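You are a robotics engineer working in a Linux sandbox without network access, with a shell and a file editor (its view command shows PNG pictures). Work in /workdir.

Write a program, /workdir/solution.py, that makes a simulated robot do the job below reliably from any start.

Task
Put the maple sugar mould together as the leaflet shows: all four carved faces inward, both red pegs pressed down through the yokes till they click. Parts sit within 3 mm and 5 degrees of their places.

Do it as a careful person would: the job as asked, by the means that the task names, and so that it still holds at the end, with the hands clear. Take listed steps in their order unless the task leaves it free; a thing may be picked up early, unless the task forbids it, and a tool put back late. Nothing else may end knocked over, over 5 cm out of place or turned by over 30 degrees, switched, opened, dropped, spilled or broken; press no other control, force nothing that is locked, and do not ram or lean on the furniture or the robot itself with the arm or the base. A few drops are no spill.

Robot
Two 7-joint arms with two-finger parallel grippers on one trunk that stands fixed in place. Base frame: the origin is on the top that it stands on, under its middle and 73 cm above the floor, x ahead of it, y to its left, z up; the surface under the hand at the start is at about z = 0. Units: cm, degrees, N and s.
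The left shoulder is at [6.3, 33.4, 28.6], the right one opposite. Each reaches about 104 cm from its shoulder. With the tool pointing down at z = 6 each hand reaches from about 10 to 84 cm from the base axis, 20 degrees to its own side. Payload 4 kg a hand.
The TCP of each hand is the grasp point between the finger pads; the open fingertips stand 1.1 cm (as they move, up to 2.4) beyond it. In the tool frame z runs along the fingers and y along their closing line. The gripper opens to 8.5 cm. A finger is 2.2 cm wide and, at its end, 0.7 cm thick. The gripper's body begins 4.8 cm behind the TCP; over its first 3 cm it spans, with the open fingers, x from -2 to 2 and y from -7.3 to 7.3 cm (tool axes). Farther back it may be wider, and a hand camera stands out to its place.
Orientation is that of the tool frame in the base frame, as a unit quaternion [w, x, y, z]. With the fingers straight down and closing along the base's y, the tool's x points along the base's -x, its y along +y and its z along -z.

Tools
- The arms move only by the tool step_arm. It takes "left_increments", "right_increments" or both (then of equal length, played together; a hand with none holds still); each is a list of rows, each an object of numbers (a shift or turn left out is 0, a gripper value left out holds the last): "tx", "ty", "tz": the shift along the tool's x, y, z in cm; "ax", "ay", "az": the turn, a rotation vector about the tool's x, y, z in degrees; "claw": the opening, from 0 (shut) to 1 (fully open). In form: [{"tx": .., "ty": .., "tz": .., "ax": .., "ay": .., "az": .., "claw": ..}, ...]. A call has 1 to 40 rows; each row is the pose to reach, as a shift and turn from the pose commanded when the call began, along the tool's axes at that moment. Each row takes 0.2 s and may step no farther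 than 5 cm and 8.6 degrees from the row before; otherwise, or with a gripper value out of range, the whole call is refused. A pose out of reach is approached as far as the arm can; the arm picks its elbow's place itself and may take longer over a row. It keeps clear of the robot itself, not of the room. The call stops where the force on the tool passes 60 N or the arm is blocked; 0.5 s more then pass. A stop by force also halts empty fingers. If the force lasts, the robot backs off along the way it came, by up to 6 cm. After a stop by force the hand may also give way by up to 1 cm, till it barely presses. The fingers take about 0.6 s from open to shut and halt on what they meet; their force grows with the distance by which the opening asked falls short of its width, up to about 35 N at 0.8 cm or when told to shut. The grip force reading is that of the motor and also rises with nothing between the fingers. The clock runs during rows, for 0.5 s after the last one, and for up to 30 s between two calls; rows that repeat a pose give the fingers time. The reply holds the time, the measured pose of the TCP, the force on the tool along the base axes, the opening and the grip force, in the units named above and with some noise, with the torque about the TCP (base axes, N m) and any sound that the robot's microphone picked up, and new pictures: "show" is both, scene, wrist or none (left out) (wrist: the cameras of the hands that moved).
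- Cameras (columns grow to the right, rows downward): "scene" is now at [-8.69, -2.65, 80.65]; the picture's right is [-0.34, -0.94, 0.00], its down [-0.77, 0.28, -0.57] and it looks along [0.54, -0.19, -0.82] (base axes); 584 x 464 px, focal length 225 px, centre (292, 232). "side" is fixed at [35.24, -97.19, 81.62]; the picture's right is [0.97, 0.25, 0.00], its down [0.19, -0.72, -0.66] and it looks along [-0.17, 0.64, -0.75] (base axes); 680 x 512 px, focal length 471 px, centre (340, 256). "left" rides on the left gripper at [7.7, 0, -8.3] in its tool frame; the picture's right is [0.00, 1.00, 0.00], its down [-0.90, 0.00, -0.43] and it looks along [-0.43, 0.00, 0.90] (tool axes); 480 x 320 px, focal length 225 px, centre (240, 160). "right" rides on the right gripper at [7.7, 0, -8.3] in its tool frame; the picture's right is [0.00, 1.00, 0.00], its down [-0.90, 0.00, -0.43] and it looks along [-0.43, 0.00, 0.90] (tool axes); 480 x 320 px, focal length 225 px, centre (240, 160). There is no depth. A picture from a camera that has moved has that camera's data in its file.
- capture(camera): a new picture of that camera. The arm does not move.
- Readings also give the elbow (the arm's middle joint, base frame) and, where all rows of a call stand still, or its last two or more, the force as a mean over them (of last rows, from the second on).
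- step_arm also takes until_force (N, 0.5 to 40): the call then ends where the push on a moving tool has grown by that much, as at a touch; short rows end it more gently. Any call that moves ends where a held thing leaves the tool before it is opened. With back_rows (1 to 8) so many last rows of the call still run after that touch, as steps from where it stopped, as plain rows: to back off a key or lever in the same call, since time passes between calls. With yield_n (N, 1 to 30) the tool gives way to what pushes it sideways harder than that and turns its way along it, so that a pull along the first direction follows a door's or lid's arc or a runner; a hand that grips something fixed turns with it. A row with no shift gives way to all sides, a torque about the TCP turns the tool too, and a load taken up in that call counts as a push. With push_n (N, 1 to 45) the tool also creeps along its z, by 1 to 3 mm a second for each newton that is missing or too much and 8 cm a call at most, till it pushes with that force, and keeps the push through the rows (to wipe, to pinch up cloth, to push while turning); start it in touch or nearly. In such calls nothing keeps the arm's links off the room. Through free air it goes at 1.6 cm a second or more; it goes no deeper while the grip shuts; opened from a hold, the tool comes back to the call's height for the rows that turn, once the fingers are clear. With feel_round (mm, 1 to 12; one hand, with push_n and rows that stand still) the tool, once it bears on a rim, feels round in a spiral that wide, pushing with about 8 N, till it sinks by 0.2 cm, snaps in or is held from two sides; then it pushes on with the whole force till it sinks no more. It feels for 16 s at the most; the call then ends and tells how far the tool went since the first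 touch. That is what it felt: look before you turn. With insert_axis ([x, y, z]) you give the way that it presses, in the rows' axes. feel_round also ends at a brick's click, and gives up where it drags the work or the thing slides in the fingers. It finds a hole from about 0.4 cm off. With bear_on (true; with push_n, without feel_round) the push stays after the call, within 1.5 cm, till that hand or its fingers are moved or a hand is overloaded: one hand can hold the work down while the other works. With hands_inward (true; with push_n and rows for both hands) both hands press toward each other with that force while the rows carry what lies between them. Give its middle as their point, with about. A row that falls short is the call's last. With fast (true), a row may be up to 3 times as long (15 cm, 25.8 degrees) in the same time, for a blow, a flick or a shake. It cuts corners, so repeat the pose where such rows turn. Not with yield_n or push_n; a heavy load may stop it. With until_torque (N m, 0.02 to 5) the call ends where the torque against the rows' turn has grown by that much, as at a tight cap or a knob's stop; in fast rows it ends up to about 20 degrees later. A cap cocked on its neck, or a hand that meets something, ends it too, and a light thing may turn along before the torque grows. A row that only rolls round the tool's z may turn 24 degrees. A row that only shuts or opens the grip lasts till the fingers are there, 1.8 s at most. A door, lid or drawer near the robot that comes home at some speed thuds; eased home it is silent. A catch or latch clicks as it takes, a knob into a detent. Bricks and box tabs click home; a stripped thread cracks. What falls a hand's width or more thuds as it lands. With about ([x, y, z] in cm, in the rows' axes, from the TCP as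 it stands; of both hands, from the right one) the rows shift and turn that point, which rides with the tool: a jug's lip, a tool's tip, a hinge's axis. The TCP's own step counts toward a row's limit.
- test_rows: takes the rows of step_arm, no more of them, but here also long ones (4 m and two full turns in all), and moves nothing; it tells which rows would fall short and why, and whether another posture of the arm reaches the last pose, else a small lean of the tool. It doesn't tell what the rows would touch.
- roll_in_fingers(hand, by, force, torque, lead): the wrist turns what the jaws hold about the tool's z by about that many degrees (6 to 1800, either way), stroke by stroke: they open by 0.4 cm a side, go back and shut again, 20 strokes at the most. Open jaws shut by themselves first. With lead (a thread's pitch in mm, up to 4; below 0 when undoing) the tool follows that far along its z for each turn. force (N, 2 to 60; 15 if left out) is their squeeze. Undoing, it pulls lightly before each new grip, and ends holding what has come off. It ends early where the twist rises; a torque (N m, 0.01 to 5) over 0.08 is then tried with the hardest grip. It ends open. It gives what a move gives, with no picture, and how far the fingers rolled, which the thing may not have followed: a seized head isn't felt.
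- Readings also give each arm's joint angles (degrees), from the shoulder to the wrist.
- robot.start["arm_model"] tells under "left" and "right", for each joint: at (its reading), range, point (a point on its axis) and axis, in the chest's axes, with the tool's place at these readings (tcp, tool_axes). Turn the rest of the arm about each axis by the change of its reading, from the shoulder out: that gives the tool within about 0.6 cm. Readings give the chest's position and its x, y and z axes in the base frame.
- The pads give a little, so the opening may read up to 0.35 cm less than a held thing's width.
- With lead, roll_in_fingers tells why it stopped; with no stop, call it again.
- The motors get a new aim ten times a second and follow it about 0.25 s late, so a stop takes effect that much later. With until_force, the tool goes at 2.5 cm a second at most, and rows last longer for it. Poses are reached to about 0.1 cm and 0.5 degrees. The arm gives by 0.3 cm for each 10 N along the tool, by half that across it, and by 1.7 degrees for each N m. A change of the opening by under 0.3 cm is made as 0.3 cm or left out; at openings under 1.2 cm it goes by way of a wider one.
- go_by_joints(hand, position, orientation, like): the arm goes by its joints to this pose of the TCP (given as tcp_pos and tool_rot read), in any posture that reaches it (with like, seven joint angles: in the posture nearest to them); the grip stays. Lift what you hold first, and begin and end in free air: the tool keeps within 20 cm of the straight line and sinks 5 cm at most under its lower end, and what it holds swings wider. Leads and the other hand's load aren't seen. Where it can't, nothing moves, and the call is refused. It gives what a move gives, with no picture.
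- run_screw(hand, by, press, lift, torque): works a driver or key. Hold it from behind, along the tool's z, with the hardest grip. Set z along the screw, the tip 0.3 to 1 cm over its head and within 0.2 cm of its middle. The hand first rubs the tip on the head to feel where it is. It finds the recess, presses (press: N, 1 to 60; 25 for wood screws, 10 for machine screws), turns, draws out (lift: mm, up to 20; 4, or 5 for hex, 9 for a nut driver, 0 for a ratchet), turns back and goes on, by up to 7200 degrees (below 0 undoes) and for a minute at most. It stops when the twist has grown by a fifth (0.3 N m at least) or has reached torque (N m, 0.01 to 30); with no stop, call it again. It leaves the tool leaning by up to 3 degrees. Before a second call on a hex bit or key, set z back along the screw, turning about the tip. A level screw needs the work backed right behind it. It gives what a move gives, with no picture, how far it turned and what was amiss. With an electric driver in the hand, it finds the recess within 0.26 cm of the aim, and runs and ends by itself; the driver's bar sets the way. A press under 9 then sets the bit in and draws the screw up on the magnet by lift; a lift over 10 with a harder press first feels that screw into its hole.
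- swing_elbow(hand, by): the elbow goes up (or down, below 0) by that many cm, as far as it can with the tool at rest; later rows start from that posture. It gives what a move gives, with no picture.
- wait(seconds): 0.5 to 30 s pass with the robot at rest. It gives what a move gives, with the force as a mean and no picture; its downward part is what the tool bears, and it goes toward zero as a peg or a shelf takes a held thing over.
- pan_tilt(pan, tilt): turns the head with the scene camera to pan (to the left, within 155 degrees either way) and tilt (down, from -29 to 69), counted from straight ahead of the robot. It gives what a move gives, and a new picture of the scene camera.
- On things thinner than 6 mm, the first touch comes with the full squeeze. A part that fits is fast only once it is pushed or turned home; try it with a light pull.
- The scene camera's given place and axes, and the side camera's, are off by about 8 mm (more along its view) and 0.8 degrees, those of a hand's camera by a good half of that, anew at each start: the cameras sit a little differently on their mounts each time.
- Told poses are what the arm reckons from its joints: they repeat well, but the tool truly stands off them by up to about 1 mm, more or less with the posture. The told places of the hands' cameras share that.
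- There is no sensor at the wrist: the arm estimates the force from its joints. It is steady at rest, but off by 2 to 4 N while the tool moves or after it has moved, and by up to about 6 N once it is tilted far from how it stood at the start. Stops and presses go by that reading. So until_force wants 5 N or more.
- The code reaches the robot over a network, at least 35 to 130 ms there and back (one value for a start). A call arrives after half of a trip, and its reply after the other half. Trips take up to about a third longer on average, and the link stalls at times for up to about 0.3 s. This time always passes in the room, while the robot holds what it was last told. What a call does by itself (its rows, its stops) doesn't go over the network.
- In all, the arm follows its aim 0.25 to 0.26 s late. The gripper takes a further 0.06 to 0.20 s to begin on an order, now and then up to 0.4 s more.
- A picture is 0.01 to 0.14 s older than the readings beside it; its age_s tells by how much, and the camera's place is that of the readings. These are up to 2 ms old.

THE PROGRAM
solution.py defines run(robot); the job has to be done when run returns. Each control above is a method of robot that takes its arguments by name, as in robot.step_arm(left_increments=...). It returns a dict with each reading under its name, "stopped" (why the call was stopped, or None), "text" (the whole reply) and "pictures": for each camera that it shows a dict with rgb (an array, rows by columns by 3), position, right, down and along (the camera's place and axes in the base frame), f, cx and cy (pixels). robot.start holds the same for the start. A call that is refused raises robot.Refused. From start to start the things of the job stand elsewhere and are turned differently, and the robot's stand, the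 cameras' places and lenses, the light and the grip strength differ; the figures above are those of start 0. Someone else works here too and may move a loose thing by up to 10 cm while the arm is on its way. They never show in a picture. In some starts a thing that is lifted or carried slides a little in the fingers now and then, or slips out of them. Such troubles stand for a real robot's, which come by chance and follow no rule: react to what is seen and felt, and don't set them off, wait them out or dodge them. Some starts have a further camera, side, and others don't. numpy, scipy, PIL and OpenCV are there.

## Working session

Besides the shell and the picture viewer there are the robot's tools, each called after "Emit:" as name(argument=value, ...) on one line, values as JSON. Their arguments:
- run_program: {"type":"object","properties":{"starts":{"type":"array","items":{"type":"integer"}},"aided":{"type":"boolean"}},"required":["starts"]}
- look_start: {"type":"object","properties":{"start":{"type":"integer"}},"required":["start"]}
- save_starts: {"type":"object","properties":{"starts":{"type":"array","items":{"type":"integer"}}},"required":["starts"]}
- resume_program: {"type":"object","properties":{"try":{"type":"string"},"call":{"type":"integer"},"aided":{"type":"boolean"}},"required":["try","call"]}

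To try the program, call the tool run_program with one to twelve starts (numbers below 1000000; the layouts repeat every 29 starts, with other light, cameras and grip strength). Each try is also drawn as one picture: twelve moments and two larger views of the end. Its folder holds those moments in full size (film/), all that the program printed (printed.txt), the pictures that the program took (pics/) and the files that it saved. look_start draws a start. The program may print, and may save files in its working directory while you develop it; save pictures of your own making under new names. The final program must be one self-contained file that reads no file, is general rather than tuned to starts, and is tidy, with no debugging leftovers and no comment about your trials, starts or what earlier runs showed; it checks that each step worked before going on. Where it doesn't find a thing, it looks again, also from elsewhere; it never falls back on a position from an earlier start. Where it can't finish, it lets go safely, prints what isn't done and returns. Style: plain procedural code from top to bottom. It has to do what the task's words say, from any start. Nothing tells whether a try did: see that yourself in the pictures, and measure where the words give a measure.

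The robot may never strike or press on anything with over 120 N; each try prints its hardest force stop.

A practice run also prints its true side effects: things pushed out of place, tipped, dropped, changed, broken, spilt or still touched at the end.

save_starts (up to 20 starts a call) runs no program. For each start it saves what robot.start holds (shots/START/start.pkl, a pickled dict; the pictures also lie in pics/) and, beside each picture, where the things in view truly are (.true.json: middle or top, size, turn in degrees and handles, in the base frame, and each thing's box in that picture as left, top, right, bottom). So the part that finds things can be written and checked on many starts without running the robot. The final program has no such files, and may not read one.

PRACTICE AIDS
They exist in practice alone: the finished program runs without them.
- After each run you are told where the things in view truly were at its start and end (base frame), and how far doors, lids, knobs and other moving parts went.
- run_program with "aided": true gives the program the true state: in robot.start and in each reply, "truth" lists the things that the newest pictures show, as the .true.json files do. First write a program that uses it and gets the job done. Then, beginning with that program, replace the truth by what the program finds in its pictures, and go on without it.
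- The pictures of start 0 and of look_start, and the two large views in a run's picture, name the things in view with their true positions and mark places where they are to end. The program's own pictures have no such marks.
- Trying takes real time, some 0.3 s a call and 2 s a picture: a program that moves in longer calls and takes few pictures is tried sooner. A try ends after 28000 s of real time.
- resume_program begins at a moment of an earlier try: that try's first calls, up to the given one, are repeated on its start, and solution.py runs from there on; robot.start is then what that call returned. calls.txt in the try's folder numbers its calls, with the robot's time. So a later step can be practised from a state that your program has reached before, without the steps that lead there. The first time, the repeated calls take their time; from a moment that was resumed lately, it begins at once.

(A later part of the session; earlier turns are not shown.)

```bash
cd /workdir; cat runs/006_start4/log.txt | tr -s ' '
```

```text
wait [ 0.01 0. 0. -0.25 0.04 -0.11] [ 16.8 -6.5 -1.3 113.9 0. 72.4 -128.3]
wait [ 0.01 0. -0.01 -0.25 0.04 -0.11] [ 16.8 -6.5 -1.3 113.9 0. 72.4 -128.3]
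wait [ 0.01 0. -0.01 -0.25 0.04 -0.11] [ 16.8 -6.5 -1.3 113.9 0. 72.4 -128.3]
wait [ 0.01 0. -0.01 -0.25 0.04 -0.11] [ 16.8 -6.5 -1.3 113.9 0. 72.4 -128.3]
ty1 [ 0.01 0. -0.01 -0.25 0.04 -0.11] [ 16.8 -6.5 -1.3 113.9 0. 72.4 -128.3]
ty1 [-0.05 0.08 -0.03 -0.25 0.04 -0.11] [ 16.8 -6.3 -1.3 113.8 0. 72.4 -128.2]
ty1 [-0.05 0.07 -0.02 -0.25 0.04 -0.11] [ 16.8 -6.3 -1.3 113.8 0. 72.4 -128.2]
ty1 [ 0.04 0.12 -0.03 -0.25 0.04 -0.11] [ 16.7 -6.4 -1.2 113.8 0. 72.4 -128. ]
ty1 [ 0.04 0.11 -0.04 -0.25 0.04 -0.11] [ 16.7 -6.4 -1.2 113.8 0. 72.4 -128. ]
ty1 [ 0.01 0.22 -0.01 -0.25 0.04 -0.11] [ 16.7 -6.2 -1.2 113.7 0. 72.4 -128. ]
ty1 [ 0.01 0.21 -0.01 -0.25 0.04 -0.11] [ 16.7 -6.2 -1.2 113.7 0. 72.4 -128. ]
ty-1 [ 0.01 0.21 -0.01 -0.25 0.04 -0.11] [ 16.7 -6.2 -1.2 113.7 0. 72.4 -128. ]
ty-1 [ 0.01 0.21 -0.01 -0.25 0.04 -0.11] [ 16.7 -6.2 -1.2 113.7 0. 72.4 -128. ]
ty-1 [ 0.05 0.12 -0.01 -0.25 0.04 -0.11] [ 16.7 -6.4 -1.2 113.8 0. 72.4 -128. ]
ty-1 [ 0.05 0.12 -0.01 -0.25 0.04 -0.11] [ 16.7 -6.4 -1.2 113.8 0. 72.4 -128. ]
ty-1 [ 0.05 0.12 -0.01 -0.25 0.04 -0.11] [ 16.7 -6.4 -1.2 113.8 0. 72.4 -128. ]
ty-1 [-0.08 0.07 -0.01 -0.25 0.04 -0.11] [ 16.8 -6.3 -1.3 113.8 0. 72.4 -128.2]
ty-1 [-0.01 -0.04 -0.02 -0.25 0.04 -0.11] [ 16.8 -6.5 -1.4 113.9 0. 72.4 -128.3]
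tx1 [-0.01 -0.03 -0.03 -0.25 0.04 -0.11] [ 16.8 -6.5 -1.4 113.9 0. 72.4 -128.3]
tx1 [ 0.08 0.01 0. -0.25 0.04 -0.11] [ 16.7 -6.5 -1.2 114. 0. 72.4 -128.1]
tx1 [ 0.07 0.01 -0.01 -0.25 0.04 -0.11] [ 16.7 -6.5 -1.3 114. 0. 72.4 -128.1]
tx1 [ 0.08 0.02 0. -0.25 0.04 -0.11] [ 16.7 -6.5 -1.3 114. 0. 72.4 -128.1]
tx1 [ 0.08 0.01 0. -0.25 0.04 -0.11] [ 16.7 -6.5 -1.3 114. 0. 72.4 -128.1]
tx1 [ 0.23 -0.03 -0.01 -0.25 0.04 -0.11] [ 16.6 -6.7 -1.2 114.1 0. 72.4 -127.9]
tx1 [ 0.22 -0.04 -0.01 -0.25 0.04 -0.11] [ 16.7 -6.7 -1.2 114.1 0. 72.4 -127.9]
tx-1 [ 0.22 -0.04 -0.01 -0.25 0.04 -0.11] [ 16.7 -6.7 -1.2 114.1 0. 72.4 -127.9]
tx-1 [ 0.22 -0.04 -0.01 -0.25 0.04 -0.11] [ 16.7 -6.7 -1.2 114.1 0. 72.4 -127.9]
tx-1 [ 0.09 0. 0.01 -0.19 0.13 -0.11] [ 16.7 -6.5 -1.3 114. 0. 72.4 -128. ]
tx-1 [ 0.13 -0.01 0. -0.25 0.04 -0.11] [ 16.7 -6.6 -1.2 114. 0. 72.4 -128. ]
tx-1 [ 0.02 -0.03 0.02 -0.25 0.04 -0.11] [ 16.8 -6.6 -1.4 114. 0. 72.4 -128.2]
tx-1 [ 0.03 -0.03 0.03 -0.25 0.04 -0.11] [ 16.7 -6.5 -1.4 114. 0. 72.4 -128.2]
tx-1 [ 0.03 -0.03 0.02 -0.25 0.04 -0.11] [ 16.7 -6.5 -1.4 114. 0. 72.4 -128.2]
az1 [ 0.03 -0.03 0.02 -0.25 0.04 -0.11] [ 16.7 -6.5 -1.4 114. 0. 72.4 -128.2]
az1 [-0. 0.03 0.01 -0.16 -0.03 0.37] [ 16.8 -6.4 -1.3 113.9 0. 72.4 -127.7]
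az1 [ 0.01 0. 0. -0.16 -0.03 0.37] [ 16.8 -6.5 -1.3 113.9 0. 72.4 -127.7]
az1 [ 0.01 0. 0. -0.16 -0.03 0.37] [ 16.8 -6.5 -1.3 113.9 0. 72.4 -127.7]
az1 [ 0.01 0. 0. -0.16 -0.03 0.37] [ 16.8 -6.5 -1.3 113.9 0. 72.4 -127.7]
az1 [ 0.01 0. 0. -0.16 -0.03 0.88] [ 16.8 -6.5 -1.3 113.9 0. 72.4 -127.2]
az1 [ 0.01 0. 0. -0.16 -0.03 0.88] [ 16.8 -6.5 -1.3 113.9 0. 72.4 -127.2]
az-1 [ 0.01 0. 0. -0.16 -0.03 0.88] [ 16.8 -6.5 -1.3 113.9 0. 72.4 -127.2]
az-1 [ 0.01 0. 0. -0.16 -0.03 0.88] [ 16.8 -6.5 -1.3 113.9 0. 72.4 -127.2]
az-1 [ 0.01 0. 0.01 -0.16 -0.03 0.37] [ 16.8 -6.5 -1.3 113.9 0. 72.4 -127.7]
az-1 [ 0.01 0. 0.01 -0.16 -0.03 0.37] [ 16.8 -6.5 -1.3 113.9 0. 72.4 -127.7]
az-1 [ 0.01 0. 0. -0.16 -0.03 0.37] [ 16.8 -6.5 -1.3 113.9 0. 72.4 -127.7]
az-1 [ 0.01 0. 0.01 -0.16 -0.03 0.37] [ 16.8 -6.5 -1.3 113.9 0. 72.4 -127.7]
az-1 [ 0.01 0. 0.01 -0.25 0.04 -0.11] [ 16.7 -6.5 -1.4 113.9 0. 72.4 -128.2]
tz [ 0.01 0. 0.21 -0.25 0.04 -0.11] [ 16.7 -6.4 -1.4 114.3 0. 72. -128.2]
tz [ 0.02 -0.02 0.42 -0.25 0.04 -0.11] [ 16.7 -6.3 -1.4 114.6 0. 71.6 -128.2]
tz [ 0.02 -0.02 0.65 -0.25 0.04 -0.11] [ 16.7 -6.2 -1.4 114.9 0. 71.2 -128.2]
tz [-0. 0.01 0.79 -0.25 0.04 -0.11] [ 16.7 -6.1 -1.4 115.1 0. 70.9 -128.2]
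tz [ 0.01 0.01 1. -0.25 0.04 -0.11] [ 16.6 -6. -1.5 115.4 0. 70.4 -128.2]
tz [-0.02 -0.01 1.2 -0.25 0.04 -0.11] [ 16.6 -5.9 -1.5 115.8 0. 70. -128.2]
tz [ 0.01 -0.02 1.42 -0.19 0.13 -0.11] [ 16.6 -5.8 -1.5 116.1 0. 69.6 -128.2]
tz [ 0.04 -0.02 1.62 -0.19 0.13 -0.11] [ 16.6 -5.7 -1.5 116.4 0. 69.2 -128.2]
tz [ 0.01 0. 1.84 -0.25 0.04 -0.11] [ 16.6 -5.6 -1.5 116.7 0. 68.7 -128.2]
tz [-0. 0.01 1.97 -0.25 0.04 -0.11] [ 16.6 -5.4 -1.5 116.9 0. 68.4 -128.2]
up [-0. 0.01 1.02 -0.25 0.04 -0.11] [ 16.5 -6. -1.6 115.5 0. 70.3 -128.2]
dn [ 0. -0.01 2. -0.25 0.04 -0.11] [ 16.5 -5.5 -1.7 116.9 0. 68.4 -128.2]
up [ 0. -0.01 0.94 -0.25 0.04 -0.11] [ 16.4 -6.1 -1.7 115.4 0. 70.4 -128.2]
dn [ 0.03 -0.02 2. -0.25 0.04 -0.11] [ 16.4 -5.4 -1.8 116.9 0. 68.4 -128.2]
up [ 0. -0.03 0.97 -0.25 0.04 -0.11] [ 16.3 -6.1 -1.8 115.5 0. 70.4 -128.2]
dn [ 0.01 -0.04 2.02 -0.25 0.04 -0.11] [ 16.2 -5.5 -1.9 117. 0. 68.4 -128.2]
up [ 0.02 -0.02 0.95 -0.25 0.04 -0.11] [ 16.2 -6.1 -1.9 115.4 -0.1 70.5 -128.2]
dn [ 0.01 -0.02 1.98 -0.25 0.04 -0.11] [ 16.1 -5.5 -2. 116.9 0. 68.4 -128.2]
```

```bash
cd /workdir && ls -la . src dev runs && cat src/1_head.py
```

```text
.:
total 56
drwxr-xr-x  8 agent agent  4096 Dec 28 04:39 .
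drwxr-xr-x 22 root  root   4096 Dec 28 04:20 ..
drwxr-xr-x  2 agent agent  4096 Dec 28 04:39 dev
drwxr-xr-x  2 agent agent  4096 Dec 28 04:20 pics
drwxr-xr-x 14 agent agent  4096 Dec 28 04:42 runs
drwxr-xr-x 31 agent agent  4096 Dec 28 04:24 shots
-rw-r--r--  1 agent agent 18993 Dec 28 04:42 solution.py
drwxr-xr-x  2 agent agent  4096 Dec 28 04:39 src
drwxr-xr-x  3 agent agent  4096 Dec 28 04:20 start0

dev:
total 25300
drwxr-xr-x 2 agent agent     4096 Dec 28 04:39 .
drwxr-xr-x 8 agent agent     4096 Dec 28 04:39 ..
-rw-r--r-- 1 agent agent      984 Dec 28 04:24 e1.py
-rw-r--r-- 1 agent agent     2466 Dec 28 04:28 e2.py
-rw-r--r-- 1 agent agent     1771 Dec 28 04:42 e3.py
-rw-r--r-- 1 agent agent     1046 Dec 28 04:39 fake.py
-rw-r--r-- 1 agent agent     1505 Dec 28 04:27 kin.py
-rw-r--r-- 1 agent agent     2792 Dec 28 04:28 kin2.py
-rw-r--r-- 1 agent agent     1965 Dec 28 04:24 lib0.py
-rw-r--r-- 1 agent agent      744 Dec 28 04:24 lst.py
-rw-r--r-- 1 agent agent  2349990 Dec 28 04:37 m1.png
-rw-r--r-- 1 agent agent  2280976 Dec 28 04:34 m2.png
-rw-r--r-- 1 agent agent  2096886 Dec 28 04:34 m3.png
-rw-r--r-- 1 agent agent  2963446 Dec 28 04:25 m4.png
-rw-r--r-- 1 agent agent 16142669 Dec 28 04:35 meas.pkl
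-rw-r--r-- 1 agent agent     8312 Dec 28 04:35 meas.py
-rw-r--r-- 1 agent agent      492 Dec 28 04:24 mont.py
-rw-r--r-- 1 agent agent     1208 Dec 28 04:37 ov.py
-rw-r--r-- 1 agent agent      713 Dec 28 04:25 tile.py

runs:
total 56
drwxr-xr-x 14 agent agent 4096 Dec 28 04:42 .
drwxr-xr-x  8 agent agent 4096 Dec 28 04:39 ..
drwxr-xr-x  4 agent agent 4096 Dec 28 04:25 003_start0
drwxr-xr-x  4 agent agent 4096 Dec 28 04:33 004_start13
drwxr-xr-x  4 agent agent 4096 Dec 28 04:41 005_start1
drwxr-xr-x  4 agent agent 4096 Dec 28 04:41 005_start16
drwxr-xr-x  4 agent agent 4096 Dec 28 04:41 005_start17
drwxr-xr-x  4 agent agent 4096 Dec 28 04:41 005_start2
drwxr-xr-x  4 agent agent 4096 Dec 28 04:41 005_start25
drwxr-xr-x  4 agent agent 4096 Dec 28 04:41 005_start9
drwxr-xr-x  4 agent agent 4096 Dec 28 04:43 006_start27
drwxr-xr-x  4 agent agent 4096 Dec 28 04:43 006_start4
drwxr-xr-x  4 agent agent 4096 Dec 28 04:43 006_start5
drwxr-xr-x  4 agent agent 4096 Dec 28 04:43 006_start8

src:
total 28
drwxr-xr-x 2 agent agent  4096 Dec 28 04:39 .
drwxr-xr-x 8 agent agent  4096 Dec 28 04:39 ..
-rw-r--r-- 1 agent agent  1696 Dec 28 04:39 1_head.py
-rw-r--r-- 1 agent agent 15526 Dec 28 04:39 3_arm.py
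"""Puts the maple sugar mould together: sides, ends, yokes and pegs, in the leaflet's order.

Lengths are in cm and angles in degrees. A pose is a 4 x 4 matrix in the base frame.
Everything is found with the two hand cameras, by fitting the edges of known shapes.
"""
import itertools

import cv2
import numpy as np
from scipy.spatial.transform import Rotation

HANDS = ("left", "right")
STATE = {}


# ---------------------------------------------------------------- poses

def pose(shift=(0, 0, 0), turn=(0, 0, 0)):
    """A pose from a shift and a rotation vector."""
    frame = np.eye(4)
    frame[:3, :3] = Rotation.from_rotvec(turn, degrees=True).as_matrix()
    frame[:3, 3] = shift
    return frame


def twist(frame):
    """The shift and the rotation vector of a pose, as six numbers."""
    return np.r_[frame[:3, 3], Rotation.from_matrix(frame[:3, :3]).as_rotvec(degrees=True)]


def inverse(frame):
    return np.linalg.inv(frame)


def apply(frame, points):
    return np.asarray(points, float) @ frame[:3, :3].T + frame[:3, 3]


def raised(frame, height):
    return pose((0, 0, height)) @ frame


def gap(first, second):
    """How far two poses are apart: distance and angle."""
    change = twist(inverse(first) @ second)
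    return np.linalg.norm(change[:3]), np.linalg.norm(change[3:])


def pointing_down(place, yaw, tilt=0.0):
    """A tool pose with the camera looking toward yaw and the fingers tilted that way."""
    return pose(place, (0, 0, yaw)) @ pose(turn=(0, 180 - tilt, 0))


def grid(*axes):
    return np.array(list(itertools.product(*axes)), float)


def unit(vectors):
    return vectors / np.maximum(np.linalg.norm(vectors, axis=-1, keepdims=True), 1e-9)
```

```bash
cd /workdir && cat src/3_arm.py
```

```text
# ---------------------------------------------------------------- the arms' geometry

UPPER_ARM, FOREARM, WRIST_TO_TCP = 42.08, 31.44, 30.95
FULL_OPENING = 8.5
SWIVELS = np.arange(-70, 71, 10.0)


def read_arm_models(start):
    origin, axes = np.array(start["chest position"], float), np.array(start["chest axes"], float)
    STATE["arm"] = {}
    for hand in HANDS:
        model = start["arm_model"][hand]
        points = np.array(model["point"]) @ axes + origin
        STATE["arm"][hand] = {
            "at": np.array(model["at"]), "range": np.array(model["range"]), "points": points,
            "axes": unit(np.array(model["axis"]) @ axes), "tcp": np.array(model["tcp"]) @ axes + origin,
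            "tool": Rotation.from_matrix((np.array(model["tool_axes"]) @ axes).T).as_matrix(),
            "shoulder": np.r_[points[0, :2], points[1, 2]]}


def forward(hand, postures):
    """Tool poses, joint places and joint axes for rows of joint angles."""
    arm = STATE["arm"][hand]
    angles = np.radians(np.atleast_2d(postures) - arm["at"])[:, :, None, None]
    count = len(angles)
    turn, shift = np.tile(np.eye(3), (count, 1, 1)), np.zeros((count, 3))
    places, axes = np.empty((count, 7, 3)), np.empty((count, 7, 3))
    for j in range(7):
        places[:, j] = turn @ arm["points"][j] + shift
        axes[:, j] = turn @ arm["axes"][j]
        cross = np.cross(np.eye(3), arm["axes"][j])
        turn = turn @ (np.eye(3) + np.sin(angles[:, j]) * cross + (1 - np.cos(angles[:, j])) * (cross @ cross))
        shift = places[:, j] - turn @ arm["points"][j]
    tools = np.tile(np.eye(4), (count, 1, 1))
    tools[:, :3, :3], tools[:, :3, 3] = turn @ arm["tool"], turn @ arm["tcp"] + shift
    return tools, places, axes


def follow(hand, postures, tool, rounds=4):
    """Moves the joints as little as they can to reach a tool pose; also tells which postures got there."""
    postures = np.atleast_2d(postures)
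    for _ in range(rounds):
        tools, places, axes = forward(hand, postures)
        turn = Rotation.from_matrix(tool[:3, :3] @ tools[:, :3, :3].transpose(0, 2, 1)).as_rotvec()
        miss = np.c_[tool[:3, 3] - tools[:, :3, 3], 20 * turn]
        lever = np.concatenate([np.cross(axes, tools[:, None, :3, 3] - places), 20 * axes], 2)
        step = lever @ np.linalg.solve(lever.transpose(0, 2, 1) @ lever + 0.05 * np.eye(6), miss[..., None])
        postures = postures + np.degrees(step[..., 0])
    return postures, np.linalg.norm(miss, axis=1) < 0.1


def joint_room(hand, postures):
    """Degrees left to each joint's nearer end."""
    ends = STATE["arm"][hand]["range"]
    return np.minimum(postures - ends[:, 0], ends[:, 1] - postures)


def within_range(hand, postures):
    return (joint_room(hand, postures) > [8, 8, 8, 3.5, 8, 4, 8]).all(axis=-1)


def postures_for(hand, tool):
    """Joint angles that reach a tool pose, for a fan of elbow places."""
    mirror = np.diag([1.0, 1.0 if hand == "left" else -1.0, 1.0])
    wrist = mirror @ (tool[:3, 3] - WRIST_TO_TCP * tool[:3, 2] - STATE["arm"][hand]["shoulder"])
    reach = np.linalg.norm(wrist)
    if not 24 < reach < UPPER_ARM + FOREARM - 1:
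        return np.zeros((0, 7))
    line = wrist / reach
    along = (UPPER_ARM ** 2 - FOREARM ** 2 + reach ** 2) / (2 * reach)
    up = unit(np.array([0, 0, 1.0]) - line * line[2])
    swivel = np.radians(SWIVELS)[:, None]
    elbow = along * line + np.sqrt(UPPER_ARM ** 2 - along ** 2) * (
        np.cos(swivel) * up + np.sin(swivel) * np.cross(line, up))
    q1, q2 = np.arctan2(elbow[:, 1], elbow[:, 0]), np.arccos(elbow[:, 2] / UPPER_ARM)
    q1, q2 = np.r_[q1, q1 + np.pi], np.r_[q2, -q2]
    upper = Rotation.from_euler("ZY", np.c_[q1, q2])
    fore = upper.inv().apply(np.tile(unit(wrist - elbow), (2, 1)))
    q3, q4 = np.arctan2(fore[:, 1], fore[:, 0]), np.arccos(fore[:, 2])
    rest = (upper * Rotation.from_euler("ZY", np.c_[q3, q4])).inv().as_matrix() \
        @ mirror @ tool[:3, :3] @ mirror @ np.diag([-1.0, -1.0, 1.0])
    q5, q6 = np.arctan2(rest[:, 1, 2], rest[:, 0, 2]), np.arccos(np.clip(rest[:, 2, 2], -1, 1))
    q7 = np.arctan2(rest[:, 2, 1], -rest[:, 2, 0])
    postures, reached = follow(hand, np.degrees(np.c_[-q1, q2, q3, q4, q5, q6, q7]), tool)
    postures = (postures + 180) % 360 - 180
    return postures[reached & within_range(hand, postures)]


def strain(hand, postures):
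    """A cost that grows as a posture twists, stretches or nears the joints' ends."""
    near = np.maximum(0, [25, 20, 25, 9, 25, 14, 25] - joint_room(hand, postures))
    return (near ** 2 @ [0.2, 0.2, 0.2, 2, 0.2, 0.6, 0.2] + 0.3 * np.abs(postures[:, 2]) + 0.2 * np.abs(postures[:, 4])
            + np.maximum(0, np.abs(postures[:, 0]) - 100) + np.maximum(0, 40 - postures[:, 3])
            + np.maximum(0, 25 - postures[:, 5]))


def fingertip(opening):
    """How far the fingertips stand beyond the TCP."""
    return np.sqrt(5.7 ** 2 - (opening / 2 - 0.6) ** 2) - 3.3


def hand_balls(opening):
    """The gripper and wrist as balls (x, y, z, radius) in the tool frame."""
    half, tip = opening / 2, fingertip(opening)
    finger = [grid((-1.1, 0, 1.1), (half, half + 0.7), [tip], [0]),
              grid((-1.1, 0, 1.1), (half, half + 1.3), tip - np.array([0.7, 1.6, 2.6, 3.6]), [0])]
    knuckle = [np.interp(opening, (0, 3.4, 8.5), way) for way in ((4.8, 5.6, 6.1), (-6.0, -6.8, -8.3))]
    for y, z in np.linspace((half + 1.8, tip - 4.9), knuckle, 4):
        finger.append(grid((-0.7, 0.7), [y], [z], [1.3]))
    finger = np.concatenate(finger)
    return np.concatenate([
        finger, finger * [1, -1, 1, 1], grid([0], (-2.2, 0, 2.2), (-6.8, -8.5), [2.1]),
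        grid([0], [0], (-12, -15, -18, -21, -24), [4.0]), grid([0], [0], (-28, -31), [5.2]),
        grid([-4.0], [0], (-9.5, -11), [2.1]), [[8.3, 0, -9.7, 2.4], [5.5, 0, -11.3, 1.2]],
        grid([6.5], (-2.7, 0, 2.7), [-14.8], [2.1])])


def arm_balls(places):
    """Centres of balls along the upper arm and the forearm."""
    share = np.linspace(0, 1, 8)[1:, None]
    return np.concatenate([places[:, None, a] + share * (places[:, None, b] - places[:, None, a])
                           for a, b in ((1, 3), (3, 5))], 1)


# ---------------------------------------------------------------- keeping clear

def rod(first, second, radius):
    """An obstacle is a pose, half sizes and a radius that rounds it about its z."""
    first, second = np.array(first, float), np.array(second, float)
    frame = pose((first + second) / 2)
    frame[:3, :3] = Rotation.align_vectors([second - first], [[0, 0, 1]])[0].as_matrix()
    return frame, np.array([0, 0, np.linalg.norm(second - first) / 2]), radius


def fixed_robot():
    """The mast with its foot, bracket and head, and the arms' columns."""
    found = [rod((0, 0, 0), (0, 0, 8), 5.0), (pose((-2.2, 0, 9)), np.array([7.0, 0.3, 2.0]), 2.8),
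             rod((0, 0, 10), (-16, 0, 75), 2.2), rod((-13, 0, 68), (-13, 0, 92), 9.0)]
    for hand in HANDS:
        x, y, z = STATE["arm"][hand]["shoulder"]
        found += [rod((x, y, 0), (x, y, z - 8), 4.9), rod((x, y, z - 8), (x, y, z + 5), 6.3)]
    return found


def robot_obstacles(hand):
    """What of the robot this hand must keep clear of, with a margin."""
    other = HANDS[hand == "left"]
    tools, places, _ = forward(other, joints(other))
    elbow, wrist = places[0, 3], places[0, 5]
    found = fixed_robot() + [rod(places[0, 1], elbow + 5 * unit(elbow - places[0, 1]), 6.5),
                             rod(elbow, wrist + 5 * unit(wrist - elbow), 6.5),
                             rod(*apply(tools[0], [(0, 0, -36), (0, 0, -17)]), 6.5),
                             rod(*apply(tools[0], [(2, 0, -17), (2, 0, 2.5)]), 9.5)]
    return [(frame, half + [0, 0, 0.5], radius + 0.5) for frame, half, radius in found]


def thing_obstacles(skip=()):
    found = []
    for thing in STATE["things"]:
        if not thing["hand"] and not any(thing is other for other in skip):
            found += [(thing["pose"] @ frame, half, radius) for frame, half, radius in SHAPES[thing["kind"]]["bulk"]]
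    return found


def distance_to(obstacles, points):
    nearest = np.full(points.shape[:-1], 99.0)
    for frame, half, radius in obstacles:
        out = np.abs((points - frame[:3, 3]) @ frame[:3, :3]) - half
        flat = np.hypot(np.maximum(out[..., 0], 0), np.maximum(out[..., 1], 0)) \
            + np.minimum(np.maximum(out[..., 0], out[..., 1]), 0) - radius
        nearest = np.minimum(nearest, np.hypot(np.maximum(flat, 0), np.maximum(out[..., 2], 0))
                             + np.minimum(np.maximum(flat, out[..., 2]), 0))
    return nearest


def tool_clearance(tools, balls, obstacles):
    """The least distance from balls that ride on the tool to the obstacles, for each tool pose."""
    tools = np.reshape(tools, (-1, 4, 4))
    points = balls[:, :3] @ tools[:, :3, :3].transpose(0, 2, 1) + tools[:, None, :3, 3]
    return (distance_to(obstacles, points) - balls[:, 3]).min(axis=1)


def surroundings():
    """The table, and walls at the back of it and to the left."""
    slab = np.array([200.0, 200.0, 50.0])
    return [(pose((0, 0, -50)), slab, 0), (pose((STATE["wall"] + 200, 0, 50)), slab, 0),
            (pose((0, 275, 50)), slab, 0)]


def arm_clearance(hand, postures, balls, obstacles):
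    """The least distance of the arm's links from the obstacles, and of the hand from its own upper arm."""
    tools, places, _ = forward(hand, postures)
    centres = arm_balls(places)
    links = (distance_to(obstacles, centres[:, 2:]) - 5.2).min(axis=1)
    low = balls[balls[:, 2] > -22]
    points = low[:, :3] @ tools[:, :3, :3].transpose(0, 2, 1) + tools[:, None, :3, 3]
    way = (places[:, 3] - places[:, 1])[:, None]
    points = points - places[:, None, 1]
    share = np.clip((points * way).sum(axis=2, keepdims=True) / UPPER_ARM ** 2, 0, 1)
    own = (np.linalg.norm(points - share * way, axis=2) - low[:, 3] - 5.5).min(axis=1)
    return np.minimum(links, own)


def carried_balls(hand, opening=None):
    """The hand as it is now, with what it holds."""
    balls = hand_balls(width(hand) if opening is None else opening)
    for thing in STATE["things"]:
        if thing["hand"] == hand:
            balls = np.r_[balls, load_balls(thing["kind"], thing["held"])]
    return balls


def load_balls(kind, held):
    skin = apply(held, SHAPES[kind]["skin"])
    return np.c_[skin, np.zeros(len(skin))]


def clearance(hand, postures, balls, obstacles):
    return np.minimum(tool_clearance(forward(hand, postures)[0], balls, obstacles),
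                      arm_clearance(hand, postures, balls, obstacles))


# ---------------------------------------------------------------- moving

def call(control, **arguments):
    """Runs one of the robot's controls and keeps its readings."""
    reply = getattr(STATE["robot"], control)(**arguments)
    if "left_tcp_pos" in reply:
        STATE["reading"] = reply
    return reply


def joints(hand):
    return np.array(STATE["reading"][hand + "_joint angles"], float)


def width(hand):
    return STATE["reading"][hand + "_width"]


def force(hand):
    return np.array(STATE["reading"][hand + "_contact_force"], float)


def tool_pose(hand):
    frame = pose(STATE["reading"][hand + "_tcp_pos"])
    frame[:3, :3] = Rotation.from_quat(np.roll(STATE["reading"][hand + "_tool_rot"], -1)).as_matrix()
    return frame


def rows_through(hand, targets, stride=3.0, turn=6.0):
    """Rows that lead in straight lines through tool poses."""
    rows, origin = [], inverse(tool_pose(hand))
    last = np.eye(4)
    for target in targets:
        target = origin @ target
        change = twist(inverse(last) @ target)
        count = int(np.ceil(max(np.linalg.norm(change[:3]) / stride, np.linalg.norm(change[3:]) / turn, 1)))
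        for share in np.arange(1, count + 1) / count:
            numbers = twist(last @ pose(change[:3] * share, change[3:] * share))
            rows.append(dict(zip(("tx", "ty", "tz", "ax", "ay", "az"), map(float, numbers))))
        last = target
    return rows


def step(hand, rows, **options):
    return call("step_arm", **{hand + "_increments": rows}, **options)


def move(hand, *targets, stride=3.0, turn=6.0, **options):
    """Moves the tool in straight lines; tells whether it went all the way without a stop."""
    rows = rows_through(hand, targets, stride, turn)
    if len(rows) > 40:
        return move(hand, *targets, stride=min(stride * 1.3, 4.9), turn=min(turn * 1.3, 8.5), **options)
    return not step(hand, rows, **options)["stopped"]


def set_opening(hand, opening):
    step(hand, [{"claw": float(np.clip(opening / FULL_OPENING, 0, 1))}] * 2)


def joint_line(first, second):
    return np.linspace(first, second, int(np.abs(second - first).max() / 3) + 2)


def route(hand, goal, balls, obstacles):
    """Postures that lead to the goal along straight lines of the joints, or None."""
    start = joints(hand)
    needed = min(2.5, 0.7 * clearance(hand, [start, goal], balls, obstacles).min())

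    def is_free(*stops):
        return all(clearance(hand, joint_line(a, b), balls, obstacles).min() >= min(needed, needed / 0.7 - 0.1)
                   for a, b in zip(stops, stops[1:]))

    if is_free(start, goal):
        return [goal]
    random = np.random.default_rng(0)
    ends = forward(hand, [start, goal])[0]
    for height in (6, 12, 20):
        ups = [follow(hand, q, raised(end, height), 8) for q, end in zip((start, goal), ends)]
        ups = [q[0] for q, reached in ups if reached[0] and within_range(hand, q[0])]
        for stops in [[up] for up in ups] + [ups] * (len(ups) == 2):
            if is_free(start, *stops, goal):
                return stops + [goal]
    between = start + random.random((400, 1)) * (goal - start) \
        + random.normal(size=(400, 7)) * [30, 20, 20, 25, 20, 25, 40] * random.random((400, 1)) * 1.5
    between = between[within_range(hand, between)]
    tools = forward(hand, between)[0]
    between = between[(tools[:, 2, 2] < -0.3) & (clearance(hand, between, balls, obstacles) > 4)]
    length = np.linalg.norm(between - start, axis=1) + np.linalg.norm(between - goal, axis=1)
    for stop in between[np.argsort(length)][:80]:
        if is_free(start, stop, goal):
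            return [stop, goal]
    return None


def travel(hand, goal):
    """Takes the arm by its joints to a posture; tells whether it got there."""
    obstacles = robot_obstacles(hand) + thing_obstacles() + surroundings()
    stops = route(hand, goal, carried_balls(hand), obstacles)
    if stops is None:
        return False
    for stop in stops:
        tool = forward(hand, stop)[0][0]
        try:
            reply = call("go_by_joints", hand=hand, position=tool[:3, 3].tolist(), like=stop.tolist(),
                         orientation=np.roll(Rotation.from_matrix(tool[:3, :3]).as_quat(), 1).tolist())
        except STATE["robot"].Refused:
            return False
        if reply["stopped"]:
            return False
    return True


def ranked_postures(hand, tool, margin=2.0):
    """Clear postures for a tool pose, the easiest first."""
    postures = postures_for(hand, tool)
    if len(postures):
        obstacles = robot_obstacles(hand) + thing_obstacles() + surroundings()
        postures = postures[clearance(hand, postures, carried_balls(hand), obstacles) > margin]
    return postures[np.argsort(strain(hand, postures) + 0.08 * np.abs(postures - joints(hand)).sum(axis=1))]


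def go_to(hand, tool):
    return any(travel(hand, posture) for posture in ranked_postures(hand, tool)[:3])
```

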